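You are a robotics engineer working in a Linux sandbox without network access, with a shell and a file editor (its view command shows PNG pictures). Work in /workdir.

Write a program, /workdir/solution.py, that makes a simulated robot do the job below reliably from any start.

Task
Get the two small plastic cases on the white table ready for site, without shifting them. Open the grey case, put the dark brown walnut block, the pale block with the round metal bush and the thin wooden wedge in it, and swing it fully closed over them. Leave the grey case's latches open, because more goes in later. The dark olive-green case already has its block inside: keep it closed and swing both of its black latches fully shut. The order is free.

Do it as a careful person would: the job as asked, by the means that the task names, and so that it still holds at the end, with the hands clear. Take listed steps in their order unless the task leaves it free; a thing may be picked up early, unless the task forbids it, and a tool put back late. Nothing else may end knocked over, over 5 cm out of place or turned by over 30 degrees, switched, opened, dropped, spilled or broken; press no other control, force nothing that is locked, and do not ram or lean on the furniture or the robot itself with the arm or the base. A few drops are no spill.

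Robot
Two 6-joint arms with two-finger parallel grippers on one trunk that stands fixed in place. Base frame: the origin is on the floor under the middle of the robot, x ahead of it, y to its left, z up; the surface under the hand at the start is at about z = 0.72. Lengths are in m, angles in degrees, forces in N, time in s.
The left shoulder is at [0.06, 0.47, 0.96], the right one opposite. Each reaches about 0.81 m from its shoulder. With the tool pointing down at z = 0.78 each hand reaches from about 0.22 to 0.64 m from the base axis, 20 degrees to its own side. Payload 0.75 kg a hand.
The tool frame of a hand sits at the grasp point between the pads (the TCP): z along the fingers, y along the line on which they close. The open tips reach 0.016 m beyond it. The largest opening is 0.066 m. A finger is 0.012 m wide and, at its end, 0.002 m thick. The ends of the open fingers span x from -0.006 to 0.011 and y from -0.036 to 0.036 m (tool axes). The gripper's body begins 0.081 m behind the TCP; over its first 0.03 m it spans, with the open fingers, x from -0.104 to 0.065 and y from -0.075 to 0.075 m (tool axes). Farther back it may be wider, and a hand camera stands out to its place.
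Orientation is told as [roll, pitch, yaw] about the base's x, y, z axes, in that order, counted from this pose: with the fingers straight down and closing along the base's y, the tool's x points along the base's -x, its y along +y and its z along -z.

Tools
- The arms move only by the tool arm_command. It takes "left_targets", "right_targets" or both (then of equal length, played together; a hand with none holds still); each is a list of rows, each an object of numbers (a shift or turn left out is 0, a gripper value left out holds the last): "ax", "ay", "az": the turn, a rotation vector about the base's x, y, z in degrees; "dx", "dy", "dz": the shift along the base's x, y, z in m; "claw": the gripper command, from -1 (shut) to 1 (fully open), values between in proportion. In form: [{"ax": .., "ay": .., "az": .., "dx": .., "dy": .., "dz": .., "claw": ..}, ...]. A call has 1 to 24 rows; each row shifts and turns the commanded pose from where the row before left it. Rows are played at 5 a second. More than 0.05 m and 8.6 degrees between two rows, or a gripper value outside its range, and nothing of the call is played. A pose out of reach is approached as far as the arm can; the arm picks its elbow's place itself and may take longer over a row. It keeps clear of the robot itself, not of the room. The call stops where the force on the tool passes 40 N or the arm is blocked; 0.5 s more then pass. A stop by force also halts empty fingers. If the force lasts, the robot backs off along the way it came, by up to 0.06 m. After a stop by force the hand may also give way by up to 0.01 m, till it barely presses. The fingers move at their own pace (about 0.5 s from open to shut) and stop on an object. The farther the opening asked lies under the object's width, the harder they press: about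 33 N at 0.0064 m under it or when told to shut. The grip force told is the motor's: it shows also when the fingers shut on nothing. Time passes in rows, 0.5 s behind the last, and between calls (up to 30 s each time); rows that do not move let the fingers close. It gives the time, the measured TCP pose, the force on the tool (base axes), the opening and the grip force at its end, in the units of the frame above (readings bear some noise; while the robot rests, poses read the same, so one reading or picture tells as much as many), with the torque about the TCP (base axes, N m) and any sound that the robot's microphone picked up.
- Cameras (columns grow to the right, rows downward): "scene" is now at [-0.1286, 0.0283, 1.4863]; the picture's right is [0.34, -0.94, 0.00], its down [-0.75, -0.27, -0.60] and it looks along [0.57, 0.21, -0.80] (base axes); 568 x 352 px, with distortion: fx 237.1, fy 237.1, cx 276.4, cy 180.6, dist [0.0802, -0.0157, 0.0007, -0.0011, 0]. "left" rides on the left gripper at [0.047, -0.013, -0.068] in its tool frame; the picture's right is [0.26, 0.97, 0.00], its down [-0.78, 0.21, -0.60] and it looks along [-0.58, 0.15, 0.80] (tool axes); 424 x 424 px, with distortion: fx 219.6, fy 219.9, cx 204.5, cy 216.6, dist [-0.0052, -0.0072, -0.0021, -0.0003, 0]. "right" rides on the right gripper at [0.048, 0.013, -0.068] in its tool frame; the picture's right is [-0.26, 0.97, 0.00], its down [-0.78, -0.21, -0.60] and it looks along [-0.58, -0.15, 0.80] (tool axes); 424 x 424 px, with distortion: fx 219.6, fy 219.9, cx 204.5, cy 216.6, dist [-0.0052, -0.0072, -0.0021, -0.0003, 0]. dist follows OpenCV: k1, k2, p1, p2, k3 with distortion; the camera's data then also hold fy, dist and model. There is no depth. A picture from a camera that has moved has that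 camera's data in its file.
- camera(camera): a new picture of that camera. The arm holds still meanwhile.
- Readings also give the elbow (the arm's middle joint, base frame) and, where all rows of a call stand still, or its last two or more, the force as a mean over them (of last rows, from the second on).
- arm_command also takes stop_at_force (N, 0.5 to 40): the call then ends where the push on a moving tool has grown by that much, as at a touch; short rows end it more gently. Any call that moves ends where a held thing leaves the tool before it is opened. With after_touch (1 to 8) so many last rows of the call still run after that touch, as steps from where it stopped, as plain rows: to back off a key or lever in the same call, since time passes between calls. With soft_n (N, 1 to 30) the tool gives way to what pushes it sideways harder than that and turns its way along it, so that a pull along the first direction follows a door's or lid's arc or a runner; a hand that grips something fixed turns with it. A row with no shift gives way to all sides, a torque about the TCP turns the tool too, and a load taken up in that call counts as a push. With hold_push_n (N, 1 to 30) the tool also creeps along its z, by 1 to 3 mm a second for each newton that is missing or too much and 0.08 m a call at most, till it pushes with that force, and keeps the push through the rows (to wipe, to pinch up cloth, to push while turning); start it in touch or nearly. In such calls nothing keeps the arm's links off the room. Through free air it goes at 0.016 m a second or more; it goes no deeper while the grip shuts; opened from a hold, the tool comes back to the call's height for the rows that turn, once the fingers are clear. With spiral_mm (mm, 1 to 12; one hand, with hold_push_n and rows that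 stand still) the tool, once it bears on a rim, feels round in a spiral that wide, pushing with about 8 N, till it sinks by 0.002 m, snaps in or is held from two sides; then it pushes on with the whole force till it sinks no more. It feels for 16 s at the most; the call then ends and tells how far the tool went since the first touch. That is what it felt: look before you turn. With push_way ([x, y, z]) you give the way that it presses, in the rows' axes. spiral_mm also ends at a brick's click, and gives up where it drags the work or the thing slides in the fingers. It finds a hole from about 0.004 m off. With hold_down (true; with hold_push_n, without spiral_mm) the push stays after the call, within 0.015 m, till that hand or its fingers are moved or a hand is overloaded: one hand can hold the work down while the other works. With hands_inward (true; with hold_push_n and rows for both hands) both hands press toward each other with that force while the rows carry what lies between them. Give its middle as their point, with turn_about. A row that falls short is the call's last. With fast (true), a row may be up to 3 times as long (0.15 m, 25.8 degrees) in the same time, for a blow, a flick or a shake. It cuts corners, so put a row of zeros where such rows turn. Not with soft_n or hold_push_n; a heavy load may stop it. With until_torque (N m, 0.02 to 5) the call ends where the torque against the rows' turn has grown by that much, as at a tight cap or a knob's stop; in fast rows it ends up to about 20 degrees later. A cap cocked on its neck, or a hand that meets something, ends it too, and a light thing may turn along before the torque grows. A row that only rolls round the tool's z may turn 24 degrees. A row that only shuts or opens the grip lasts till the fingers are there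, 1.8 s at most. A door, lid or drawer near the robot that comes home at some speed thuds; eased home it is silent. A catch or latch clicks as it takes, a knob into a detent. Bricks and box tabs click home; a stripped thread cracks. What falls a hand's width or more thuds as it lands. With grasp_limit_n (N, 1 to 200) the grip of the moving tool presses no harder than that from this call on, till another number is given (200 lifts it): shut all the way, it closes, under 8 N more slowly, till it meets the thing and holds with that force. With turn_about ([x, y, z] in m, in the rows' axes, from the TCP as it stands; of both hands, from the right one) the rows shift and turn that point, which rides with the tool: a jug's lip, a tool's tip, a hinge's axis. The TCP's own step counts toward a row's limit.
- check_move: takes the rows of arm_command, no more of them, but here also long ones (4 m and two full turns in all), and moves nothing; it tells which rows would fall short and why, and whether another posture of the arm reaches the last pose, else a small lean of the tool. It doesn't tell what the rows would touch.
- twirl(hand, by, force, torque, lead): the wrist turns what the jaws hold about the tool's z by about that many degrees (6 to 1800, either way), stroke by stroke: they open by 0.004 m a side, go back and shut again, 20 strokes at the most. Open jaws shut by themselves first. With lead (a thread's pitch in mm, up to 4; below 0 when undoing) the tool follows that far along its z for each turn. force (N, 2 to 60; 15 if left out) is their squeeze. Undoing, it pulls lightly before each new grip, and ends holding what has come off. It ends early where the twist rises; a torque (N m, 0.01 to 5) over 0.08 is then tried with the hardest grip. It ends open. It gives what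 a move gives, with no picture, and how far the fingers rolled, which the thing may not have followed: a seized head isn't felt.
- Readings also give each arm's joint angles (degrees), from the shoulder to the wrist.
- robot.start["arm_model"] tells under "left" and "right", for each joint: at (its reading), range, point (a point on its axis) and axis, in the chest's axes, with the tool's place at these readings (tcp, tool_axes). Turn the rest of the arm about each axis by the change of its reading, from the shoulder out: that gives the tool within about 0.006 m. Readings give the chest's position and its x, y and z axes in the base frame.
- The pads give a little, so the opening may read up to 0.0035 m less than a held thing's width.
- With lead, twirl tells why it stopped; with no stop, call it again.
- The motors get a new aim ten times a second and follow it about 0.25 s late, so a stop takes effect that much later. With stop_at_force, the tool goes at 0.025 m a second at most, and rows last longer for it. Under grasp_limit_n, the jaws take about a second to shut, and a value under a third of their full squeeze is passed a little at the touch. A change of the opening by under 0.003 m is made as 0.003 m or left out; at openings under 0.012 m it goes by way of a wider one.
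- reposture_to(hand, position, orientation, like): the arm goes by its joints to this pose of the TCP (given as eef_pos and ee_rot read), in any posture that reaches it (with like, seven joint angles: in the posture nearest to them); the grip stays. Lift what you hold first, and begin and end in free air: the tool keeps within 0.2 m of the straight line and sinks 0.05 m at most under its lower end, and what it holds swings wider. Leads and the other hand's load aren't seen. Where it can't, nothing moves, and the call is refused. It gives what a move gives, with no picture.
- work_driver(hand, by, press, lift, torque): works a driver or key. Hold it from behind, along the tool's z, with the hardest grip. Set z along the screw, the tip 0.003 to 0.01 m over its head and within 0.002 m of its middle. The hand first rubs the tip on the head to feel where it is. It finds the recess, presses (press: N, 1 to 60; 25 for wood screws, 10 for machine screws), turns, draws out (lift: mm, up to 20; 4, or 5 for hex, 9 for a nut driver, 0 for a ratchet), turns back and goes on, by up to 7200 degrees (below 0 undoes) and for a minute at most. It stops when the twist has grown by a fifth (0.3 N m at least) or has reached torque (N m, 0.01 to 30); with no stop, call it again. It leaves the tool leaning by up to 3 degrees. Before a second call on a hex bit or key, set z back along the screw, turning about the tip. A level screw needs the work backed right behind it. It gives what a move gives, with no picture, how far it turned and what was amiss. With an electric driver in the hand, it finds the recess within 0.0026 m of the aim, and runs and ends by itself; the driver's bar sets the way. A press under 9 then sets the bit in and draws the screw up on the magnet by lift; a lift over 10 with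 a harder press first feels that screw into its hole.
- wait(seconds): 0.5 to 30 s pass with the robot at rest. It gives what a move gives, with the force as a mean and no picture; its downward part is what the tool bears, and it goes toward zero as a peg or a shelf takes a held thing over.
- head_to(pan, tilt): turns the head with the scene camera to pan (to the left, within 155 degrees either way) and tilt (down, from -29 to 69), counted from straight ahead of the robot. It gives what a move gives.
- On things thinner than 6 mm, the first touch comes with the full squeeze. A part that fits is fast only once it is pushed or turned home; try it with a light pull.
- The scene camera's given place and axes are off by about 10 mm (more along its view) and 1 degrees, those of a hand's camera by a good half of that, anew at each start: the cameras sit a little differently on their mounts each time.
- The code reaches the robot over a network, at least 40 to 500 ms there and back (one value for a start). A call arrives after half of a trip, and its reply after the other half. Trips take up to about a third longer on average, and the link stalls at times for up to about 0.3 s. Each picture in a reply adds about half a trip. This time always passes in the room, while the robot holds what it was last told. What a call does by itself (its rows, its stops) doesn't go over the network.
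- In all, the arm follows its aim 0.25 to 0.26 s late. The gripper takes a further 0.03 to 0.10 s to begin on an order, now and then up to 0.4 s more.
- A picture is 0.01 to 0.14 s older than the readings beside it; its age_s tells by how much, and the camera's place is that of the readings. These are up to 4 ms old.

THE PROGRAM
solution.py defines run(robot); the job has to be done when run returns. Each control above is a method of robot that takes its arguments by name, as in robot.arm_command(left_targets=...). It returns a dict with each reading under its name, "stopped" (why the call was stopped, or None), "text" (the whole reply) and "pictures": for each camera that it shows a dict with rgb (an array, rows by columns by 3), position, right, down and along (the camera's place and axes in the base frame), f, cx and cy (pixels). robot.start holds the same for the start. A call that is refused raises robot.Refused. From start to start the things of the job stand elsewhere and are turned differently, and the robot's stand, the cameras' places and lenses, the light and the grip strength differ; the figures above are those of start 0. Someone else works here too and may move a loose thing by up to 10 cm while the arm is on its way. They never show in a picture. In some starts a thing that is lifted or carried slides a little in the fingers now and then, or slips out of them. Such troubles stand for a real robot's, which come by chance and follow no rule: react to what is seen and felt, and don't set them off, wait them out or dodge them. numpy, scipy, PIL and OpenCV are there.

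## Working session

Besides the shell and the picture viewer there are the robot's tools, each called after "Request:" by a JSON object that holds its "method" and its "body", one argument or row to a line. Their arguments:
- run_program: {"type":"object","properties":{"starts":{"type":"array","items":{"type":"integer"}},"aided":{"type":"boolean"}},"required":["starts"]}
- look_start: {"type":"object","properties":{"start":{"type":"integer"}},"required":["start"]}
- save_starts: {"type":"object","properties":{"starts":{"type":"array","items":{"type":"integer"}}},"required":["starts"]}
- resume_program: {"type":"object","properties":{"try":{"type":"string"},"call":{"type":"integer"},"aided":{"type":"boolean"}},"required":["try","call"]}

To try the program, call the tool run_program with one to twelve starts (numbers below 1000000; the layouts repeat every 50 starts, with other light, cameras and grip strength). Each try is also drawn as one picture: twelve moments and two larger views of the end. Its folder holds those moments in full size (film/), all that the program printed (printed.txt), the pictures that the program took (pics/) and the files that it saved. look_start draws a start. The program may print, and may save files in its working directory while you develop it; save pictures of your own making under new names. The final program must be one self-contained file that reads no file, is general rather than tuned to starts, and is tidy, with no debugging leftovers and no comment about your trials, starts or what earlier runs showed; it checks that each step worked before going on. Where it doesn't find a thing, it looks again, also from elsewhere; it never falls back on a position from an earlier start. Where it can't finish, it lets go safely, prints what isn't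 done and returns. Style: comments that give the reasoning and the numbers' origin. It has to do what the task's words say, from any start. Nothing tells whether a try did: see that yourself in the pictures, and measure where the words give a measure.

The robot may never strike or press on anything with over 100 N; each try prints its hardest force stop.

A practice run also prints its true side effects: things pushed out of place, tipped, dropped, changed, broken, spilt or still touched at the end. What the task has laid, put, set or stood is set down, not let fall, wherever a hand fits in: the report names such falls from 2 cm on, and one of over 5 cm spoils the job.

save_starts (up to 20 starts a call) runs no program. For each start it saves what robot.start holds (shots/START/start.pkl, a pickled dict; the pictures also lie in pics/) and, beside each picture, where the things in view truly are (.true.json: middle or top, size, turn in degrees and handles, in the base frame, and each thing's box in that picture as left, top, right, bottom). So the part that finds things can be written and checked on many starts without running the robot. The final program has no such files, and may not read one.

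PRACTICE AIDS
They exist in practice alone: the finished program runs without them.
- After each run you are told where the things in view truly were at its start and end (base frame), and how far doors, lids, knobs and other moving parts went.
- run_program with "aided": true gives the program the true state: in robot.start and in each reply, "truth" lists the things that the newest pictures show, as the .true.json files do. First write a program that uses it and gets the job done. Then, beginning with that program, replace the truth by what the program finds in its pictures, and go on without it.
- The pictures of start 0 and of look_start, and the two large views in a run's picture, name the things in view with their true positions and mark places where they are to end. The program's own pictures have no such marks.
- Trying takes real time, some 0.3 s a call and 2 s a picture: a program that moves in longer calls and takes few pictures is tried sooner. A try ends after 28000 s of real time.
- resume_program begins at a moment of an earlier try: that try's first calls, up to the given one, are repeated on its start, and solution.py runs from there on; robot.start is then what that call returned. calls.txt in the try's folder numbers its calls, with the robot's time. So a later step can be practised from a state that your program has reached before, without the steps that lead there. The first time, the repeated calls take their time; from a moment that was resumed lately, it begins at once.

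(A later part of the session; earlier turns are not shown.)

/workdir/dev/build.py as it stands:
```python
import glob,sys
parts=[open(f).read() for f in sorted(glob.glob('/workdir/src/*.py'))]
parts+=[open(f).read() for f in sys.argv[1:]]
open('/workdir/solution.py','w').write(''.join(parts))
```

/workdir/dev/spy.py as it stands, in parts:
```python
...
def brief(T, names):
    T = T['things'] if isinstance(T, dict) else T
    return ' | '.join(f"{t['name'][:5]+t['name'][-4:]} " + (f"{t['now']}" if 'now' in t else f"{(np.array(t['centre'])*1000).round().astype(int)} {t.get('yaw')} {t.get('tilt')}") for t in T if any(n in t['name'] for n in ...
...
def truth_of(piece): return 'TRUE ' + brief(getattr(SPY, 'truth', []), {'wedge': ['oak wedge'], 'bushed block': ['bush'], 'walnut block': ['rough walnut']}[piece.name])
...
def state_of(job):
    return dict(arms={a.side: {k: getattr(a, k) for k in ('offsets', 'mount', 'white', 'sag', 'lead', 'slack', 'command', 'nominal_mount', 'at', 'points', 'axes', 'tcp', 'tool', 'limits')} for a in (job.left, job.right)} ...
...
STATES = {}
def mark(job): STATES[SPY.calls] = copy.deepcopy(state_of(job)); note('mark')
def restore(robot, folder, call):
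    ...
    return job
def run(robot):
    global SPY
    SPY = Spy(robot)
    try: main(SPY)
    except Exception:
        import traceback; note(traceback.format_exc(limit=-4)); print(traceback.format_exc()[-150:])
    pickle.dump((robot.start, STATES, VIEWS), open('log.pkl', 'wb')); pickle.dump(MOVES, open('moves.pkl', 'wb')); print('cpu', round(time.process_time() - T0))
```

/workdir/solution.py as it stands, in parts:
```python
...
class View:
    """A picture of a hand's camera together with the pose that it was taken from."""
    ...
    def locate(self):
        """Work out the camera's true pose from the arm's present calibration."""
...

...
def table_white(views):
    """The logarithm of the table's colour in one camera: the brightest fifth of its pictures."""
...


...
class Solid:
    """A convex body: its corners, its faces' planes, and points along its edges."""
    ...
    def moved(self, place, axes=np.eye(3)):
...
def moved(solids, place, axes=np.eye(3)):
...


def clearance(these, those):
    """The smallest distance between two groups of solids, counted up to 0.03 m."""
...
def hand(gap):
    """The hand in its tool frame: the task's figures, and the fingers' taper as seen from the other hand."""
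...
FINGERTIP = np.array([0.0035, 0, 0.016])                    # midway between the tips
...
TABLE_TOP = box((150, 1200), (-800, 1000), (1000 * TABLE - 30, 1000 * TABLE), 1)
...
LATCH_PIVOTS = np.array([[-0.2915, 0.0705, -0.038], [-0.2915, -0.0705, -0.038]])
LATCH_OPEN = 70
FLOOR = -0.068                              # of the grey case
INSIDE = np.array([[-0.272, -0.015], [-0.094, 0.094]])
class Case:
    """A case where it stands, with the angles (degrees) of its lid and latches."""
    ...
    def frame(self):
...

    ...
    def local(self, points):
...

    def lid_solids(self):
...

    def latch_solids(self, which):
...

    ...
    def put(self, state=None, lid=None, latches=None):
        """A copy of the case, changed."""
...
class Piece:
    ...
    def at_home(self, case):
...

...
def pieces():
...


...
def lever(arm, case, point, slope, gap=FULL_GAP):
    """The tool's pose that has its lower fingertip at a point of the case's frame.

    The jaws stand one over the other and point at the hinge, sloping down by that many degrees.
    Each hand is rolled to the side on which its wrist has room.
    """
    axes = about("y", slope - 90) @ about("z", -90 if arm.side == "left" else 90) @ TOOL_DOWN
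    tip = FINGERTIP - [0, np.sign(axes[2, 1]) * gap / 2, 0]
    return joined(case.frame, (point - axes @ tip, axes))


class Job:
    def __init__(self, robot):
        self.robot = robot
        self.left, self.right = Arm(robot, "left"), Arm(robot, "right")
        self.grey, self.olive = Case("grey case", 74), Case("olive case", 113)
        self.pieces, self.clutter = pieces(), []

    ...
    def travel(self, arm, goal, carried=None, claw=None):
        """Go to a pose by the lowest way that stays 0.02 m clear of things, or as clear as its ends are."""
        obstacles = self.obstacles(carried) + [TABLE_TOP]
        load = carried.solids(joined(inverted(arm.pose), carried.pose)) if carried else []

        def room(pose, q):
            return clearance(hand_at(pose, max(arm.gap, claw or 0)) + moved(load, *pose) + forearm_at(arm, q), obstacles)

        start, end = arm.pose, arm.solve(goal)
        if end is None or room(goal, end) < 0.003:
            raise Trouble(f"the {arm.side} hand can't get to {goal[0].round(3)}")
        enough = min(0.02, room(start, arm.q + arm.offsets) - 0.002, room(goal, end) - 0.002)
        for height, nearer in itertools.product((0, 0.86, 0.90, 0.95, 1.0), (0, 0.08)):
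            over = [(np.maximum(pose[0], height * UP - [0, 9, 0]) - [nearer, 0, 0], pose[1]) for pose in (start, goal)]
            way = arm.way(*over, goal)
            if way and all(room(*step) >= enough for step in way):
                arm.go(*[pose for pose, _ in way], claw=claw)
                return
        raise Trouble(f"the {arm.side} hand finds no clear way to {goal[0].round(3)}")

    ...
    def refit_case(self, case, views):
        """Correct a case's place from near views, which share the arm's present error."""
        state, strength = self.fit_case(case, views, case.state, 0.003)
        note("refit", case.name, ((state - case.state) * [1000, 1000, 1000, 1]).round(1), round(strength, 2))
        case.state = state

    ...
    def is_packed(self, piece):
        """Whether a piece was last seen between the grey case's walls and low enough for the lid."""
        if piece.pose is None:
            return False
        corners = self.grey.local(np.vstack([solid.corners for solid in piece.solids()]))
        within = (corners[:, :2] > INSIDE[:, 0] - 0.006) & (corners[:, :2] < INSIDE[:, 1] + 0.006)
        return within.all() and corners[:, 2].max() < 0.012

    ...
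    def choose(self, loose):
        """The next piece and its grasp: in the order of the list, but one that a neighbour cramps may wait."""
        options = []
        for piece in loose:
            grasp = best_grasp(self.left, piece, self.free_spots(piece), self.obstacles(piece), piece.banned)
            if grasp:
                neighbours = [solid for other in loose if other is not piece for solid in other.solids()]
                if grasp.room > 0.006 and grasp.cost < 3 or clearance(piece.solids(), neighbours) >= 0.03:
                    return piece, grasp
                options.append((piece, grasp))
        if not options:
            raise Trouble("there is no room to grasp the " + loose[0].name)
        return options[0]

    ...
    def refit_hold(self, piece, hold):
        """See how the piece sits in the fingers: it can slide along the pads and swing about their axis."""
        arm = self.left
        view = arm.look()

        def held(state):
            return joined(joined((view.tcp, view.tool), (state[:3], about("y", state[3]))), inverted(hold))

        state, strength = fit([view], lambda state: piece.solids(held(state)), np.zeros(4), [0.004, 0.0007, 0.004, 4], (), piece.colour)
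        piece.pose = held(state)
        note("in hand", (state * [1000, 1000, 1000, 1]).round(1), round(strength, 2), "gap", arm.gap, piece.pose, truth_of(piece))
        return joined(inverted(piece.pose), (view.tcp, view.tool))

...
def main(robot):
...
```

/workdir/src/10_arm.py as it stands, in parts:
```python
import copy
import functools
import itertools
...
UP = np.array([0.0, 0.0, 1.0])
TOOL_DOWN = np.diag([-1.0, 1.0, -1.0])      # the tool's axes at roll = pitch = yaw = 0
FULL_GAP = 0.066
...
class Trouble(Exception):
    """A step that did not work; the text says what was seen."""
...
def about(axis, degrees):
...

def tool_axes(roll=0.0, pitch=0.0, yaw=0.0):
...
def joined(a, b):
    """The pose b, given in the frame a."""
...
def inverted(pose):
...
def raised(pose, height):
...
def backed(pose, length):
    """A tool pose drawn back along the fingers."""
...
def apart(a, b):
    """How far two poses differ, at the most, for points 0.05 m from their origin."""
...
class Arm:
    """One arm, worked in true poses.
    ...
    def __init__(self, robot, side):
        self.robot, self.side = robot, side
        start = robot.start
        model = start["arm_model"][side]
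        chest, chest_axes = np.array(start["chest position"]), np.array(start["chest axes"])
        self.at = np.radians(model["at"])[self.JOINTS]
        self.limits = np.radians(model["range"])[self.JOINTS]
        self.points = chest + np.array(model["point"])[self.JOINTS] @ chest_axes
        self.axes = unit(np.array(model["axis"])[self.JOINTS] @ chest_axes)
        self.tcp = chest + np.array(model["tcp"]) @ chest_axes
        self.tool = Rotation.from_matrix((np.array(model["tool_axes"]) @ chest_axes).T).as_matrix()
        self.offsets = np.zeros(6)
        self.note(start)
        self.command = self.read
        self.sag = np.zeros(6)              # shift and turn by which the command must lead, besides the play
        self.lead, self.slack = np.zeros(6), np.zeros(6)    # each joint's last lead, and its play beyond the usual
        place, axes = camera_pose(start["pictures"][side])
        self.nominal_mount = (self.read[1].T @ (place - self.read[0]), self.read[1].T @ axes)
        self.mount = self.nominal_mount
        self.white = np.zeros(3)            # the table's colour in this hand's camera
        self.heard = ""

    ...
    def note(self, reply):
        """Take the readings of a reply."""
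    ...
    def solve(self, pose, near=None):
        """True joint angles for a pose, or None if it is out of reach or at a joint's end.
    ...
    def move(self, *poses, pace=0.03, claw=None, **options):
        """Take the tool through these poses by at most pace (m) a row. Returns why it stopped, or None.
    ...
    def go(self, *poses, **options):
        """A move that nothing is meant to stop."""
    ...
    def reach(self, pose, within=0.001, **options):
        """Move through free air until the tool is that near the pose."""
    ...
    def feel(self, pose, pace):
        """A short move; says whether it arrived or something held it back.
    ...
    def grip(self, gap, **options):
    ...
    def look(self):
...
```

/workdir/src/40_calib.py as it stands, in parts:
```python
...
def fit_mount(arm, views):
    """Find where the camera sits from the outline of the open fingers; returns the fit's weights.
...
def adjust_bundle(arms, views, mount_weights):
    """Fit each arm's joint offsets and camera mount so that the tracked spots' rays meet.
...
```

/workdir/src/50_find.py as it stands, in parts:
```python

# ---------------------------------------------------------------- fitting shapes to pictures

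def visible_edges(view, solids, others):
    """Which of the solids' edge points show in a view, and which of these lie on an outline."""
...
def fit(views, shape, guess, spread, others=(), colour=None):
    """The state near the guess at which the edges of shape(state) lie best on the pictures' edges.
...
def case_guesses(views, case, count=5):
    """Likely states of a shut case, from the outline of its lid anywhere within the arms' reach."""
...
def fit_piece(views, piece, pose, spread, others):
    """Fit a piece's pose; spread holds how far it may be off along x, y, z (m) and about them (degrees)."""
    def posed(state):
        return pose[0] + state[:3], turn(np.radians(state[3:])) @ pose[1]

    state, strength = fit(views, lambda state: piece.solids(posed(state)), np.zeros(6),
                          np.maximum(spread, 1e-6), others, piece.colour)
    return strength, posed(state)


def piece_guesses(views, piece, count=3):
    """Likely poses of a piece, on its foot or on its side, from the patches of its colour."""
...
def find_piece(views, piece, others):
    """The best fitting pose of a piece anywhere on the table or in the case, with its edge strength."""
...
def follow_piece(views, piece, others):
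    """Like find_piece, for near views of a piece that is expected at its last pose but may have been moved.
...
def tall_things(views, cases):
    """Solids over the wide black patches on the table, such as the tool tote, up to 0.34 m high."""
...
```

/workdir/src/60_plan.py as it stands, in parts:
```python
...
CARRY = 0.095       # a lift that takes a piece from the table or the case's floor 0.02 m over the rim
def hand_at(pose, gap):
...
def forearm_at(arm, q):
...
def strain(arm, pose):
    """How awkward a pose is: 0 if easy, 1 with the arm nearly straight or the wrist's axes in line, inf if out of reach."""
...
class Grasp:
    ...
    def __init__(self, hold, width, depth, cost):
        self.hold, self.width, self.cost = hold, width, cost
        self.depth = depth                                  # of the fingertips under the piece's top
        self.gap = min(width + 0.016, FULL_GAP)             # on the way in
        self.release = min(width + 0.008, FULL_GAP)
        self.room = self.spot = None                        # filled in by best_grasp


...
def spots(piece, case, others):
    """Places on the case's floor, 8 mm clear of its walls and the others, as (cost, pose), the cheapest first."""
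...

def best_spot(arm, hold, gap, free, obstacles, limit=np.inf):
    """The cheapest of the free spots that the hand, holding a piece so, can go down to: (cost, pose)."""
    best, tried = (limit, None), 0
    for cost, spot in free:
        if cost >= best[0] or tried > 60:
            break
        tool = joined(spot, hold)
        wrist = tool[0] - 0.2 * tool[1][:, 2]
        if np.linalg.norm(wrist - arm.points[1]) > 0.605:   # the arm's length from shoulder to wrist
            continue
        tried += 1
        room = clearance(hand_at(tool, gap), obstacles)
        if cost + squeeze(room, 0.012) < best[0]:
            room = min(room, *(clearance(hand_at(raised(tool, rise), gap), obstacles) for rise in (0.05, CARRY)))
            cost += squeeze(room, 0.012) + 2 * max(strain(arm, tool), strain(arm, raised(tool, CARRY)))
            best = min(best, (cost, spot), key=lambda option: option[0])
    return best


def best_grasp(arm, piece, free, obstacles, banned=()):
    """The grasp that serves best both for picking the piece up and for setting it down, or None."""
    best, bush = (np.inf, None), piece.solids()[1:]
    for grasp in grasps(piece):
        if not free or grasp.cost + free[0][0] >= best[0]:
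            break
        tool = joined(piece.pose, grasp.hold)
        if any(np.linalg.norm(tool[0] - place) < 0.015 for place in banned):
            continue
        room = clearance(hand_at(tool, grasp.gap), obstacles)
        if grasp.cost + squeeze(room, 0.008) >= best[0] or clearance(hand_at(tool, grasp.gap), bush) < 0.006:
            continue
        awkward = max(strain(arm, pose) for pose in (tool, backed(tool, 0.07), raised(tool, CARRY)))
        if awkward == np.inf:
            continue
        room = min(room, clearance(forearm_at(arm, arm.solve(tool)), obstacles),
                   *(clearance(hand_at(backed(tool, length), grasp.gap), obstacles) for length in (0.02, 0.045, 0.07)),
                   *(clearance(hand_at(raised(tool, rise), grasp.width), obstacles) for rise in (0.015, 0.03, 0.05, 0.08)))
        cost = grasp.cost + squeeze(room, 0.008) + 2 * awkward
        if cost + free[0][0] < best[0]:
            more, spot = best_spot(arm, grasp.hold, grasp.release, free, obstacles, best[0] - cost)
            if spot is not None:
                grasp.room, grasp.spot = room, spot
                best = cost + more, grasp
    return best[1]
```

View /workdir/dev/m1.png

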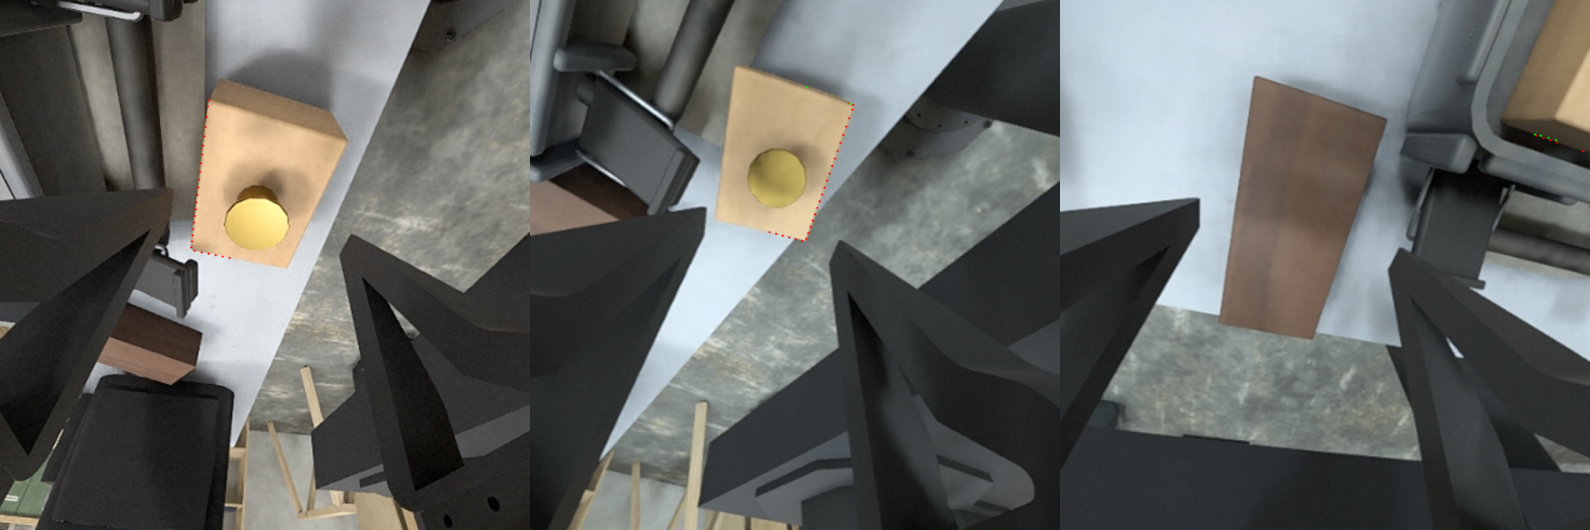

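```bash
cd /workdir && python3 - <<'E'
p='src/50_find.py'; s=open(p).read()
s=s.replace('''                          np.maximum(spread, 1e-6), others, piece.colour)
    return strength, posed(state)
''','''                          np.maximum(spread, 1e-6), others, piece.colour)
    if clearance(piece.solids(posed(state)), others) < -0.008:      # it has only borrowed another thing's edges
        strength = 0.0
    return strength, posed(state)
''')
open(p,'w').write(s)

p='src/60_plan.py'; s=open(p).read()
s=s.replace('''def best_spot(''','''def way_out(piece, obstacles):
    """The first move of a lift: off the table, and sideways if an open latch or the like overhangs the piece."""
    def swept(a, b):
        return clearance([Solid(np.r_[solid.corners + a, solid.corners + b], 0.01) for solid in piece.solids()], obstacles)

    lift, options = 0.004 * UP, []
    least = min(swept(lift, lift) - 0.001, 0.005)
    for length, angle in [(0, 0), *itertools.product((0.008, 0.016, 0.024), range(0, 360, 30))]:
        shift = lift + about("z", angle) @ [length, 0, 0]
        if swept(lift, shift) >= least:
            options.append((length / 8 - min(swept(shift, shift + CARRY * UP), 0.010), shift))
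    return min(options, key=lambda option: option[0])[1]


def best_spot(''')
s=s.replace('''    best, bush = (np.inf, None), piece.solids()[1:]
''','''    best, bush, shift = (np.inf, None), piece.solids()[1:], way_out(piece, obstacles)
''')
s=s.replace('''        awkward = max(strain(arm, pose) for pose in (tool, backed(tool, 0.07), raised(tool, CARRY)))
''','''        lifted = [(tool[0] + shift + rise * UP, tool[1]) for rise in (0, 0.015, 0.03, 0.05, CARRY)]
        awkward = max(strain(arm, pose) for pose in (tool, backed(tool, 0.07), lifted[-1]))
''')
s=s.replace('''*(clearance(hand_at(raised(tool, rise), grasp.width), obstacles) for rise in (0.015, 0.03, 0.05, 0.08)))''','''*(clearance(hand_at(pose, grasp.width), obstacles) for pose in lifted))''')
s=s.replace("grasp.room, grasp.spot = room, spot","grasp.room, grasp.shift = room, shift").replace("self.room = self.spot = None   ","self.room = self.shift = None  ")
s=s.replace('''def best_grasp(arm, piece, free, obstacles, banned=()):''','''def best_grasp(arm, piece, free, obstacles):''').replace("for place in banned):","for place in piece.banned):")
open(p,'w').write(s)
E
cat > src/70_job.py <<'E'


# ---------------------------------------------------------------- the job

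# Tool places and [roll, pitch, yaw] for looking over the table. They turn each joint both ways,
# which the calibration needs. The last of each list is where that hand waits.
SURVEY = {
    "left": [((0.33, 0.25, 1.00), (0, 15, -15)), ((0.44, 0.25, 0.96), (0, 25, -15)), ((0.44, 0.36, 0.96), (0, 12, -50)),
             ((0.32, 0.36, 1.05), (-15, 5, -30)), ((0.27, 0.28, 0.93), (0, -12, 0)), ((0.30, 0.14, 0.97), (12, 5, 15)),
             ((0.38, 0.12, 0.96), (15, 5, 45)), ((0.33, 0.12, 1.04), (0, 12, -20)), ((0.30, 0.36, 1.02), (0, 10, 0))],
    "right": [((0.33, -0.09, 1.02), (0, 12, 15)), ((0.40, -0.12, 0.97), (0, 18, 15)), ((0.42, -0.24, 0.98), (0, 12, 50)),
              ((0.32, -0.24, 1.07), (15, 5, 30)), ((0.26, -0.12, 0.95), (0, -12, 0)), ((0.28, -0.02, 0.99), (-5, 5, -15)),
              ((0.34, 0.00, 0.98), (8, -5, -40)), ((0.30, -0.32, 1.02), (0, 10, 20))]}
LID_OPEN = 82       # the lid's weight is over the hinge here, and it is still clear of what stands behind
CASE_SEEN = 0.42    # a case's edges have a strength of 0.5 to 0.6 where it stands


def survey_poses(arm):
    return [(np.array(place), tool_axes(*angles)) for place, angles in SURVEY[arm.side]]


def lever(arm, case, point, slope, gap=FULL_GAP):
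    """The tool's pose that has its lower fingertip at a point of the case's frame.

    The jaws stand one over the other and point at the hinge, sloping down by that many degrees.
    Each hand is rolled to the side on which its wrist has room.
    """
    axes = about("y", slope - 90) @ about("z", -90 if arm.side == "left" else 90) @ TOOL_DOWN
    tip = FINGERTIP - [0, np.sign(axes[2, 1]) * gap / 2, 0]
    return joined(case.frame, (point - axes @ tip, axes))


def fit_case(case, views, guess, spread):
    """The case's state near a guess that may be off by spread (m), and its edges' strength."""
    return fit(views, lambda state: case.put(state).solids(), guess, [spread, spread, min(spread, 0.003), 300 * spread])


def fit_lid(case, views, guesses):
    """The lid's angle, the shift by which it shows off its place, and its edges' strength.

    Without the shift, a camera that is 2 mm off would pass for a turn of the lid by 3 degrees.
    """
    def solids(state):
        lid = case.put(case.state + [0, state[1], state[2], 0], lid=state[0])
        return lid.lid_solids() if state[0] > 30 else lid.solids()

    state, strength = max((fit(views, solids, [guess, 0, 0], [2, 0.003, 0.003]) for guess in guesses), key=lambda found: found[1])
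    note("lid", (state * [1, 1000, 1000]).round(1), round(strength, 2))
    return state[0], np.array([0, state[1], state[2]]), strength


class Job:
    def __init__(self, robot):
        self.robot = robot
        self.left, self.right = Arm(robot, "left"), Arm(robot, "right")
        self.grey, self.olive = Case("grey case", 74), Case("olive case", 113)
        self.pieces, self.clutter = pieces(), []

    # ------------------------------------------------------------ getting about

    def obstacles(self, without=None):
        things = [self.grey, self.olive] + [piece for piece in self.pieces if piece.pose is not None]
        return self.clutter + [solid for thing in things if thing is not without for solid in thing.solids()]

    def travel(self, arm, goal, carried=None, claw=None, least=0.003):
        """Go to a pose by the lowest way that stays 0.02 m clear of things, or as clear as its ends are."""
        obstacles = self.obstacles(carried) + [TABLE_TOP]
        load = carried.solids(joined(inverted(arm.pose), carried.pose)) if carried else []

        def room(pose, q):
            return clearance(hand_at(pose, max(arm.gap, claw or 0)) + moved(load, *pose) + forearm_at(arm, q), obstacles)

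        start, end = arm.pose, arm.solve(goal)
        if end is None or room(goal, end) < least:
            raise Trouble(f"the {arm.side} hand can't get to {goal[0].round(3)}")
        enough = min(0.02, room(start, arm.q + arm.offsets) - 0.002, room(goal, end) - 0.002)
        for height, nearer in itertools.product((0, 0.86, 0.90, 0.95, 1.0), (0, 0.08)):
            over = [(np.maximum(pose[0], height * UP - [0, 9, 0]) - [nearer, 0, 0], pose[1]) for pose in (start, goal)]
            way = arm.way(*over, goal)
            if way and all(room(*step) >= enough for step in way):
                arm.go(*[pose for pose, _ in way], claw=claw)
                return
        raise Trouble(f"the {arm.side} hand finds no clear way to {goal[0].round(3)}")

    def views_from(self, arm, poses):
        """Pictures from those of the poses that are open to the hand."""
        views = []
        for pose in poses:
            with contextlib.suppress(Trouble):
                self.travel(arm, pose, claw=FULL_GAP, least=0.02)
                views.append(arm.look())
        return views

    def withdraw(self, arm):
        """Let go, and draw the hand back along its fingers if it is down among the things."""
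        arm.grip(min(arm.gap + 0.008, FULL_GAP), grasp_limit_n=200)
        if clearance(hand_at(arm.pose, arm.gap), self.obstacles() + [TABLE_TOP]) < 0.025:
            for goal in (backed(arm.pose, 0.07), raised(arm.pose, 0.07)):
                if arm.solve(goal) is not None:
                    arm.move(goal, pace=0.01)
                    return

    # ------------------------------------------------------------ finding things

    def survey(self):
        """Calibrate both arms and find the cases and the pieces; if need be, again from a little higher."""
        arms = [self.left, self.right]
        views = [View(arm, self.robot.start["pictures"][arm.side]) for arm in arms]
        self.right.go(survey_poses(self.right)[-1], claw=FULL_GAP)
        for rise in (0, 0.02, 0.04):
            for arm in arms:
                for pose in survey_poses(arm):
                    arm.go(raised(pose, rise), pace=0.04, claw=FULL_GAP)
                    views.append(arm.look())
            if calibrate(arms, views) and self.find_case(self.grey, views) and self.find_case(self.olive, views):
                self.clutter = tall_things(views, [self.grey, self.olive])
                self.find_pieces([view for view in views if view.arm is self.left], self.pieces)
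                return
            views = []
        raise Trouble("the cases are nowhere to be seen")

    def find_case(self, case, views):
        """Find a case with its lid as it was last seen; says whether it did."""
        guesses = case_guesses(views, case, 3) if case.lid < 30 else [case.state]
        state, _ = max((fit_case(case, views, guess, 0.006) for guess in guesses), key=lambda found: found[1])
        state, strength = fit_case(case, views, state, 0.002)
        note(case.name, state.round(4), round(strength, 2))
        if strength > CASE_SEEN:
            case.state = state
        return strength > CASE_SEEN

    def refit_case(self, case, views):
        """Correct a case's place from near views, which share the arm's present error."""
        state, strength = fit_case(case, views, case.state, 0.003)
        note("refit", case.name, ((state - case.state) * [1000, 1000, 1000, 1]).round(1), round(strength, 2))
        if strength < CASE_SEEN:
            raise Trouble(f"the {case.name} doesn't show where it was")
        case.state = state

    def find_pieces(self, views, wanted):
        """The big ones first, so that the wedge isn't taken for a part of them."""
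        for piece in wanted:
            piece.pose = None
        for piece in wanted[::-1]:
            strength, pose = find_piece(views, piece, self.obstacles())
            note(piece.name, pose, round(strength, 2), truth_of(piece))
            piece.pose = pose if strength > piece.least else None

    def look_again(self, arm):
        """Find out afresh how things stand on that arm's side."""
        views = self.views_from(arm, survey_poses(arm))
        if arm is self.right:
            self.find_case(self.olive, views)
            return
        angle, _, strength = fit_lid(self.grey, views, range(0, 106, 7))
        self.grey.lid = max(angle, 0.0) if strength > 0.3 else 0.0
        self.find_case(self.grey, views)
        self.find_pieces(views, [piece for piece in self.pieces if self.grey.lid > 70 or not self.is_packed(piece)])

    # ------------------------------------------------------------ the olive case's latches

    def shut_latch(self, which):
        """Swing a latch up with the lower fingertip, till it snaps over the lid."""
        arm, case = self.right, self.olive

        def behind(angle, out=0.0):
            # While the latch leans out, it is its finger tab, 9.5 mm high, that rests on the sloping pad.
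            off = np.interp(angle, [0, 10, 30, 55, 70], [0.001, 0.0025, 0.0062, 0.0095, 0.0127]) + out
            return lever(arm, case, LATCH_PIVOTS[which] + about("y", -angle) @ [-off, 0, 0.042], 35)

        self.travel(arm, backed(behind(LATCH_OPEN, 0.007), 0.10), claw=FULL_GAP)
        views = [arm.look()]
        arm.reach(backed(behind(LATCH_OPEN, 0.007), 0.04), 0.002)
        self.refit_case(case, views + [arm.look()])
        arm.reach(backed(behind(LATCH_OPEN, 0.007), 0.025), 0.001, pace=0.01)
        arm.go(behind(LATCH_OPEN, 0.007), pace=0.006)
        arm.heard = ""
        for angle in (62, 50, 38, 28, 20, 14, 10, 7, 4, 1, -2):     # small steps at the end, so as not to push the case
            arm.go(behind(angle), pace=0.004)
            if "click" in arm.heard:
                break
        arm.go(behind(angle, 0.01), pace=0.004)
        arm.go(backed(behind(angle, 0.01), 0.04), pace=0.01)
        view, body = arm.look(), case.lid_solids() + moved(case.body + case.front, *case.frame)
        fits = [fit([view], lambda state: case.put(latches=[state[0]] * 2).latch_solids(which), [guess], [2], body)
                for guess in (0, 12, 25, 40, 55, LATCH_OPEN)]
        seen = max(fits, key=lambda found: found[1])[0][0]
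        note("latch", which, angle, [(round(a[0]), round(b, 2)) for a, b in fits])
        if seen > (20 if "click" in arm.heard else 3):              # the picture tells small angles less surely
            case.latches[which] = seen
            raise Trouble("a latch of the olive case has not taken")
        case.latches[which] = 0

    # ------------------------------------------------------------ the grey lid

    def open_lid(self):
        """Lift the lid by its lip with the lower fingertip, along its arc."""
        arm, case = self.left, self.grey
        first = max(case.lid - 1, 0)

        def under_lip(angle, out=0.0):
            return lever(arm, case, about("y", angle) @ [-0.2885 - out, 0, 0.001 + 0.006 * min((angle - first) / 5, 1)],
                         np.interp(angle, [20, LID_OPEN], [35, 18]))

        self.travel(arm, backed(under_lip(first, 0.012), 0.08), claw=FULL_GAP)
        views = [arm.look()]
        arm.reach(backed(under_lip(first, 0.012), 0.03), 0.002)
        self.refit_case(case, views + [arm.look()])
        arm.reach(under_lip(first, 0.014), 0.0008, pace=0.01)
        arm.go(under_lip(first), pace=0.004)
        angles = [first] + [angle for angle in (4, 12, 22, 34, 46, 58, 68, 76, LID_OPEN) if angle > first + 2]
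        for a, b in zip(angles, angles[1:]):        # in short moves, each of which corrects the last one's lag
            arm.go(*[under_lip(angle) for angle in np.linspace(a, b, 5)[1:]], pace=0.008)
        arm.go(backed(under_lip(LID_OPEN), 0.03), pace=0.006)
        arm.go(backed(under_lip(LID_OPEN), 0.10))
        angle, _, strength = fit_lid(case, [arm.look()], [LID_OPEN])
        if strength < 0.3:
            raise Trouble("the grey lid has not stayed open")
        case.lid = angle

    def close_lid(self):
        """Pinch the lid's front wall and draw it over; then let it ride down on the lower pad.

        Upright, the lid has to be pulled. Under 55 degrees its weight takes over, and the jaws
        open and turn to the slope at which the finger can be drawn out from under it.
        """
        arm, case, shift = self.left, self.grey, np.zeros(3)

        def under_rim(angle, slope, gap, below=0.0):
            """The lower pad bears the front wall's inner or outer edge, 0.018 m behind its tip."""
            edge = about("y", angle) @ [-0.276 if angle > slope else -0.2825, 0, 0] + shift * angle / LID_OPEN
            return lever(arm, case, edge + about("y", slope) @ [0.018, 0, -below], slope, gap)

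        def round_wall():
            return under_rim(case.lid, 5, 0.04, 0.012)      # the wall and its lip are 0.018 m thick

        if case.lid < 56:
            raise Trouble("the grey lid hangs half open")
        self.travel(arm, backed(round_wall(), 0.10), claw=0.04)
        views = [arm.look()]
        arm.reach(backed(round_wall(), 0.045), 0.002)
        angle, shift, strength = fit_lid(case, views + [arm.look()], [case.lid - 5, case.lid, case.lid + 5])
        if strength < 0.3:
            raise Trouble("the grey lid doesn't show where it was")
        case.lid = angle
        arm.reach(backed(round_wall(), 0.03), 0.001, pace=0.01)
        arm.go(round_wall(), pace=0.008)
        arm.grip(0, grasp_limit_n=4)                        # lightly, so that the wall can turn between the pads
        note("pinch", arm.gap)
        for angle in np.linspace(case.lid, 56, 5)[1:]:      # erring low presses the case down; high would lift it
            arm.go(under_rim(angle, 5, min(arm.gap, 0.018), 0.002), pace=0.008)
            note("   pull", arm.gap, ((arm.pose[0] - under_rim(angle, 5, arm.gap)[0]) * 1000).round(1))
            if arm.gap < 0.01:
                raise Trouble("the grey lid is not between the fingers")
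        for angle, slope, gap in ((53, 8, 0.025), (50, 14, 0.033), (46, 22, 0.045), (42, 30, 0.058), (36, 35, FULL_GAP)):
            arm.go(under_rim(angle, slope, gap), pace=0.008, claw=gap, grasp_limit_n=200)
        for a, b in ((36, 24), (24, 12), (12, 6), (6, 3)):
            arm.go(*[under_rim(angle, 35, FULL_GAP) for angle in np.linspace(a, b, 4)[1:]], pace=0.008)
        for x in (-0.278, -0.286, -0.294, -0.305):          # the lip slides down the pad till the lid is home
            arm.go(lever(arm, case, np.array([x, 0, 0.004]), 35), pace=0.003)
        arm.go(backed(arm.pose, 0.05), pace=0.01)
        angle, _, strength = fit_lid(case, [arm.look()], (0, 3, 6, 10))
        if strength < CASE_SEEN or angle > 1.2:
            raise Trouble("the grey lid is not fully closed")
        case.lid = 0.0

    # ------------------------------------------------------------ the pieces

    def is_packed(self, piece):
        """Whether a piece was last seen between the grey case's walls and low enough for the lid."""
        if piece.pose is None:
            return False
        corners = self.grey.local(np.vstack([solid.corners for solid in piece.solids()]))
        within = (corners[:, :2] > INSIDE[:, 0] - 0.006) & (corners[:, :2] < INSIDE[:, 1] + 0.006)
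        return within.all() and corners[:, 2].max() < 0.012

    def loose(self):
        return [piece for piece in self.pieces if not self.is_packed(piece)]

    def free_spots(self, piece):
        others = [other.solids() if self.is_packed(other) else other.at_home(self.grey)
                  for other in self.pieces if other is not piece]
        return spots(piece, self.grey, sum(others, []))

    def choose(self):
        """The next piece and its grasp: in the order of the list, but one that a neighbour cramps may wait."""
        options, loose = [], [piece for piece in self.loose() if piece.pose is not None]
        for piece in loose:
            grasp = best_grasp(self.left, piece, self.free_spots(piece), self.obstacles(piece))
            if grasp:
                neighbours = [solid for other in loose if other is not piece for solid in other.solids()]
                if grasp.room > 0.006 and grasp.cost < 3 or clearance(piece.solids(), neighbours) >= 0.03:
                    return piece, grasp
                options.append((piece, grasp))
        if not options:
            raise Trouble(f"there is no room to grasp the {loose[0].name}" if loose else
                          f"the {self.loose()[0].name} is nowhere to be seen")
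        return options[0]

    def approach(self, piece, grasp):
        """Bring the open hand over a piece. Returns False if things have been moved, so that the plan is out of date."""
        arm = self.left
        self.travel(arm, backed(joined(piece.pose, grasp.hold), 0.07), claw=grasp.gap)
        for length in (0.07, grasp.depth + 0.012):
            arm.reach(backed(joined(piece.pose, grasp.hold), length), 0.002, pace=0.015)
            views, changed = [arm.look()], False
            for thing in [piece] + [other for other in self.loose() if other is not piece and other.pose is not None]:
                strength, pose = follow_piece(views, thing, self.obstacles(thing))
                note("near", thing.name, pose, round(strength, 2), truth_of(thing))
                if strength < thing.least and thing is piece:
                    raise Trouble(f"the {piece.name} doesn't show where it was")
                far = strength > thing.least and apart(pose, thing.pose) > 0.012
                if thing is piece or far and np.linalg.norm(pose[0] - piece.pose[0]) < 0.13:
                    thing.pose, changed = pose, changed or far
            if changed:
                arm.go(backed(arm.pose, 0.075 - length))
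                return False
        return True

    def holds(self, grasp):
        """The pads give a little, so the opening reads up to 3.5 mm less than the width."""
        return grasp.width - 0.005 < self.left.gap < grasp.width + 0.003

    def pick(self, piece, grasp):
        """Go down round the piece, grip it, and raise it to the carrying height."""
        arm, tool = self.left, joined(piece.pose, grasp.hold)
        arm.reach(backed(tool, grasp.depth + 0.005), 0.0008, pace=0.006)
        if not all(arm.feel(backed(tool, length), 0.006) for length in (grasp.depth - 0.009, 0)):
            piece.banned.append(tool[0])
            raise Trouble(f"a finger has met something beside the {piece.name}")
        arm.grip(0)
        note("gap", arm.gap)
        if not self.holds(grasp):
            raise Trouble(f"the {piece.name} is not between the fingers as it should be")
        grasp.hold = joined(inverted(piece.pose), arm.pose)
        if grasp.shift[:2].any():
            arm.go(raised(tool, grasp.shift[2]), (tool[0] + grasp.shift, tool[1]), pace=0.005)
        arm.go((tool[0] + grasp.shift + (CARRY - grasp.shift[2]) * UP, tool[1]), pace=0.015)

    def refit_hold(self, piece, grasp):
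        """See how the piece sits in the fingers: it can slide along the pads and swing about their axis."""
        view = self.left.look()

        def held(state):
            return joined(joined((view.tcp, view.tool), (state[:3], about("y", state[3]))), inverted(grasp.hold))

        fits = [fit([view], lambda state: piece.solids(held(state)), [x, 0, z, swing], [0.004, 0.001, 0.004, 4], (), piece.colour)
                for x, z, swing in itertools.product((0, -0.012, 0.012), (0, 0.012), (0, -14, 14))]
        state, strength = max(fits, key=lambda found: found[1] + 0.03 * (found is fits[0]))
        note("in hand", (state * [1000, 1000, 1000, 1]).round(1), round(strength, 2), round(fits[0][1], 2), "gap", self.left.gap, held(state), truth_of(piece))
        if not self.holds(grasp):
            raise Trouble(f"the {piece.name} has slipped out")
        piece.pose = held(state)
        grasp.hold = joined(inverted(piece.pose), (view.tcp, view.tool))
        return strength > 0.8 * piece.least

    def set_down(self, piece, grasp, spot):
        """Lower the held piece on to a spot and let go; says whether nothing was in the way."""
        arm = self.left
        self.travel(arm, raised(joined(spot, grasp.hold), CARRY), piece)
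        if not self.refit_hold(piece, grasp):
            return False
        tool = joined(spot, grasp.hold)
        arm.reach(raised(tool, CARRY), 0.002)
        if not all(arm.feel(raised(tool, height), 0.01) for height in (0.06, 0.035, 0.012)):
            arm.go(raised(tool, CARRY), pace=0.015)
            return False
        arm.feel(tool, 0.004)
        arm.grip(grasp.release)
        piece.pose = spot
        arm.go(raised(tool, 0.04), pace=0.01)
        arm.go(raised(tool, CARRY))
        return True

    def pack(self):
        """Take one more piece to the case. If it can't be set down there, it goes back to where it was."""
        piece, grasp = self.choose()
        note("pack", piece.name, "cost", round(grasp.cost, 1), "room", round(grasp.room * 1000), "hold", (grasp.hold[0] * 1000).round(), "shift", (grasp.shift * 1000).round())
        if not self.approach(piece, grasp):
            return
        origin, spot, placed = (piece.pose[0] + grasp.shift * [1, 1, 0], piece.pose[1]), None, False
        self.pick(piece, grasp)
        try:
            self.refit_hold(piece, grasp)
            _, spot = best_spot(self.left, grasp.hold, grasp.release, self.free_spots(piece), self.obstacles(piece))
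            placed = spot is not None and self.set_down(piece, grasp, spot)
        finally:
            if not placed and self.holds(grasp):
                self.put_back(piece, grasp, origin)
        if not placed:
            raise Trouble(f"the {piece.name} could not be set down in the case")
        views = [self.left.look()]
        strength, pose = fit_piece(views, piece, spot, [0.004, 0.004, 0.003, 0, 0, 3], self.obstacles(piece))
        note("set", pose, ((pose[0] - spot[0]) * 1000).round(1), round(strength, 2), truth_of(piece))
        if strength < piece.least:
            raise Trouble(f"the {piece.name} doesn't show where it was set down")
        piece.pose = pose

    def put_back(self, piece, grasp, origin):
        """Lower a piece that is still held to where it came from or, failing that, to what is under it."""
        arm = self.left
        with contextlib.suppress(Trouble):
            arm.go(raised(arm.pose, max(joined(origin, grasp.hold)[0][2] + CARRY - arm.pose[0][2], 0)), pace=0.015)
            piece.pose = joined(arm.pose, inverted(grasp.hold))
            self.travel(arm, raised(joined(origin, grasp.hold), CARRY), piece)
        while self.holds(grasp) and arm.feel(raised(arm.pose, -0.012), 0.006):
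            pass

    # ------------------------------------------------------------ the whole

    def persist(self, arm, next_step, failures):
        """Do steps while there are any. After one that fails, draw back and look again, up to so many times."""
        for _ in range(failures + 12):
            step = next_step()
            if step is None:
                break
            try:
                mark(self)
                step()
            except (Trouble, self.robot.Refused) as trouble:
                print(f"A step failed: {trouble}.")
                note("TROUBLE", trouble)
                self.withdraw(arm)
                failures -= 1
                if failures == 0:
                    break
                mark(self)
                self.look_again(arm)
        self.travel(arm, survey_poses(arm)[-1], claw=FULL_GAP)

    def olive_step(self):
        return next((functools.partial(self.shut_latch, which) for which in (1, 0) if self.olive.latches[which]), None)

    def grey_step(self):
        if self.loose():
            return self.pack if self.grey.lid > 75 else self.open_lid
        return self.close_lid if self.grey.lid > 1.2 else None

    def undone(self):
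        return ([f"the {piece.name} is not in the grey case" for piece in self.loose()]
                + ["the grey case is not closed"] * int(self.grey.lid > 1.2)
                + ["a latch of the olive case is not shut"] * np.count_nonzero(self.olive.latches))


def run(robot):
    job = Job(robot)
    try:
        job.survey()
        job.persist(job.right, job.olive_step, 3)
        job.persist(job.left, job.grey_step, 8)
    except (Trouble, robot.Refused) as trouble:
        print(f"Stopped: {trouble}.")
    print("Not done: " + "; ".join(job.undone()) + "." if job.undone() else "Done.")
E
python3 - <<'E'
p='/workdir/src/10_arm.py'; s=open(p).read()
s=s.replace("import copy\n","import contextlib\nimport copy\n",1); open(p,'w').write(s)
p='/workdir/src/40_calib.py'; s=open(p).read()
s=s.replace('''

# ---------------------------------------------------------------- fitting''','''XXXX''') if 0 else s
s=s.rstrip('\n')+'''


def calibrate(arms, views):
    """Calibrate the arms from views of the table; says whether the views agree well enough to trust it."""
    own = [[view for view in views if view.arm is arm] for arm in arms]
    weights = [fit_mount(arm, its) for arm, its in zip(arms, own)]
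    for view in views:
        view.locate()
    share, doubts = adjust_bundle(arms, views, weights)
    note("calibration", round(share, 2), np.round(doubts, 4))
    good = share > 0.7 and max(doubts) < 0.003
    for arm, its in zip(arms, own):
        arm.white = table_white(its)
        arm.offsets *= good
    return good
'''
open(p,'w').write(s)
p='/workdir/dev/spy.py'; s=open(p).read()
s=s.replace("def run(robot):\n    global SPY","job_run = run\ndef main(robot): job_run(robot)\ndef run(robot):\n    global SPY")
s=s.replace("STATES[SPY.calls] = copy.deepcopy(state_of(job)); note('mark')","STATES[SPY.calls] = copy.deepcopy(state_of(job)); note('mark', brief(getattr(SPY, 'truth', []), ['jig case']).replace('lid','l').replace('case','c'))")
open(p,'w').write(s)
E
grep -n "Job.__\|^def main" dev/spy.py; python3 dev/build.py dev/spy.py && python3 -c "import ast;ast.parse(open('solution.py').read())"; python3 -m pyflakes solution.py 2>&1 | head
```

```text
61:def main(robot): job_run(robot)
python3.13: No module named pyflakes
```

Request:
{"method": "run_program", "body": {
  "starts": [0,10],
  "aided": true
}}

```text
start 0: the program ran to its end; ended at 346 s after 200 calls; force stops 0; side effects: none; picture: runs/022_start0/film.png
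truly, at the start (base frame, m): rough walnut block middle [0.409, 0.458, 0.74], turned -28.0 degrees; bushed block middle [0.309, 0.268, 0.741], turned 85.0 degrees; left latch middle [0.374, 0.03, 0.804], turned to 70.0 degrees (shut 0.0, open 70.0); right latch middle [0.374, -0.111, 0.804], turned to 70.0 degrees (shut 0.0, open 70.0); oak wedge middle [0.303, 0.121, 0.729], turned 101.0 degrees; left latch middle [0.364, 0.324, 0.765], turned to 70.0 degrees (shut 0.0, open 70.0); brass bush middle [0.308, 0.268, 0.765], slid to 0.0 (shut 0.0, open 0.016); pull jig case lid middle [0.537, 0.255, 0.815], turned to -0.0 degrees (shut 0.0, open 105.0); hinge jig case lid middle [0.548, -0.04, 0.854], turned to -0.0 degrees (shut 0.0, open 105.0); right latch middle [0.365, 0.183, 0.765], turned to 70.0 degrees (shut 0.0, open 70.0); pull jig case middle [0.519, 0.255, 0.757], turned -90.0 degrees; shop rag middle [0.468, 0.201, 0.721], its own corners [[0.613, 0.09, 0.721], [0.572, 0.345, 0.721], [0.332, 0.31, 0.721], [0.373, 0.054, 0.721]], 100% lying open; hinge jig case middle [0.529, -0.04, 0.776], turned -90.0 degrees; nut driver middle [0.335, 0.629, 0.853], turned 90.0 degrees; battery pack middle [0.712, 0.31, 0.758], turned 90.0 degrees
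truly, at the end (base frame, m): left latch middle [0.401, 0.03, 0.825], turned to 0.1 degrees (shut 0.0, open 70.0); right latch middle [0.401, -0.111, 0.824], turned to 0.0 degrees (shut 0.0, open 70.0); left latch middle [0.364, 0.324, 0.765], turned to 70.0 degrees (shut 0.0, open 70.0); nut driver middle [0.335, 0.629, 0.853], turned 90.0 degrees; right latch middle [0.363, 0.183, 0.765], turned to 70.0 degrees (shut 0.0, open 70.0); pull jig case lid middle [0.537, 0.253, 0.815], turned to -0.0 degrees (shut 0.0, open 105.0); pull jig case middle [0.518, 0.253, 0.757], turned -90.0 degrees; shop rag middle [0.468, 0.201, 0.721], its own corners [[0.613, 0.09, 0.721], [0.572, 0.345, 0.721], [0.332, 0.31, 0.721], [0.373, 0.054, 0.721]], 100% lying open; hinge jig case lid middle [0.548, -0.041, 0.854], turned to -0.0 degrees (shut 0.0, open 105.0)
truly, parts that move: left latch turns from 0 (shut) to 70 (open) degrees: 70 at the start, 0.1 to 70 on the way, 0.1 at the end; right latch turns from 0 (shut) to 70 (open) degrees: 70 at the start, 0 to 70 on the way, 0 at the end; left latch turns from 0 (shut) to 70 (open) degrees: 70 at the start, 70 to 70 on the way, 70 at the end; brass bush slides from 0 (shut) to 16 (open) mm: 0 at the start, 0 to 0 on the way, 0 at the end; pull jig case lid turns from 0 (shut) to 105 (open) degrees: -0 at the start, -0 to 82.5 on the way, -0 at the end; hinge jig case lid turns from 0 (shut) to 105 (open) degrees: -0 at the start, -0 to -0 on the way, -0 at the end; right latch turns from 0 (shut) to 70 (open) degrees: 70 at the start, 70 to 70 on the way, 70 at the end; right latch turns from 0 (shut) to 70 (open) degrees: 70 at the start, 70 to 70 on the way, 70 at the end
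Done.
cpu 33

start 10: the program ran to its end; ended at 409 s after 201 calls; force stops 0; side effects: none; picture: runs/022_start10/film.png
truly, at the start (base frame, m): rough walnut block middle [0.404, 0.403, 0.74], turned 0.0 degrees; bushed block middle [0.301, 0.29, 0.741], turned -69.0 degrees; left latch middle [0.374, 0.03, 0.804], turned to 70.0 degrees (shut 0.0, open 70.0); right latch middle [0.374, -0.111, 0.804], turned to 70.0 degrees (shut 0.0, open 70.0); oak wedge middle [0.305, 0.144, 0.729], turned 93.0 degrees; left latch middle [0.363, 0.324, 0.765], turned to 70.0 degrees (shut 0.0, open 70.0); brass bush middle [0.3, 0.29, 0.765], slid to 0.0 (shut 0.0, open 0.016); right latch middle [0.364, 0.183, 0.765], turned to 70.0 degrees (shut 0.0, open 70.0); pull jig case lid middle [0.537, 0.255, 0.815], turned to -0.0 degrees (shut 0.0, open 105.0); shop rag middle [0.468, 0.201, 0.721], its own corners [[0.614, 0.09, 0.721], [0.572, 0.345, 0.721], [0.332, 0.31, 0.721], [0.373, 0.054, 0.721]], 100% lying open; pull jig case middle [0.519, 0.255, 0.757], turned -90.0 degrees; hinge jig case lid middle [0.548, -0.04, 0.854], turned to -0.0 degrees (shut 0.0, open 105.0); nut driver middle [0.335, 0.629, 0.853], turned 90.0 degrees; hinge jig case middle [0.529, -0.04, 0.776], turned -90.0 degrees; battery pack middle [0.712, 0.31, 0.758], turned 90.0 degrees
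truly, at the end (base frame, m): left latch middle [0.401, 0.03, 0.825], turned to 0.1 degrees (shut 0.0, open 70.0); right latch middle [0.401, -0.111, 0.824], turned to 0.0 degrees (shut 0.0, open 70.0); left latch middle [0.362, 0.324, 0.765], turned to 70.0 degrees (shut 0.0, open 70.0); nut driver middle [0.335, 0.629, 0.853], turned 90.0 degrees; right latch middle [0.364, 0.183, 0.765], turned to 70.0 degrees (shut 0.0, open 70.0); pull jig case lid middle [0.536, 0.255, 0.815], turned to -0.0 degrees (shut 0.0, open 105.0); pull jig case middle [0.518, 0.255, 0.757], turned -90.0 degrees; shop rag middle [0.468, 0.201, 0.721], its own corners [[0.613, 0.09, 0.721], [0.572, 0.345, 0.721], [0.332, 0.31, 0.721], [0.373, 0.054, 0.721]], 100% lying open; hinge jig case lid middle [0.548, -0.04, 0.854], turned to -0.0 degrees (shut 0.0, open 105.0)
truly, parts that move: left latch turns from 0 (shut) to 70 (open) degrees: 70 at the start, 0.1 to 70 on the way, 0.1 at the end; right latch turns from 0 (shut) to 70 (open) degrees: 70 at the start, 0 to 70 on the way, 0 at the end; left latch turns from 0 (shut) to 70 (open) degrees: 70 at the start, 70 to 70 on the way, 70 at the end; brass bush slides from 0 (shut) to 16 (open) mm: 0 at the start, 0 to 0 on the way, 0 at the end; right latch turns from 0 (shut) to 70 (open) degrees: 70 at the start, 70 to 70 on the way, 70 at the end; pull jig case lid turns from 0 (shut) to 105 (open) degrees: -0 at the start, -0 to 81.8 on the way, -0 at the end; hinge jig case lid turns from 0 (shut) to 105 (open) degrees: -0 at the start, -0 to -0 on the way, -0 at the end; clamp pad slides from 0 (shut) to 30 (open) mm: 0 at the start, 0 to 0 on the way, 0 at the end
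Done.
cpu 35
```

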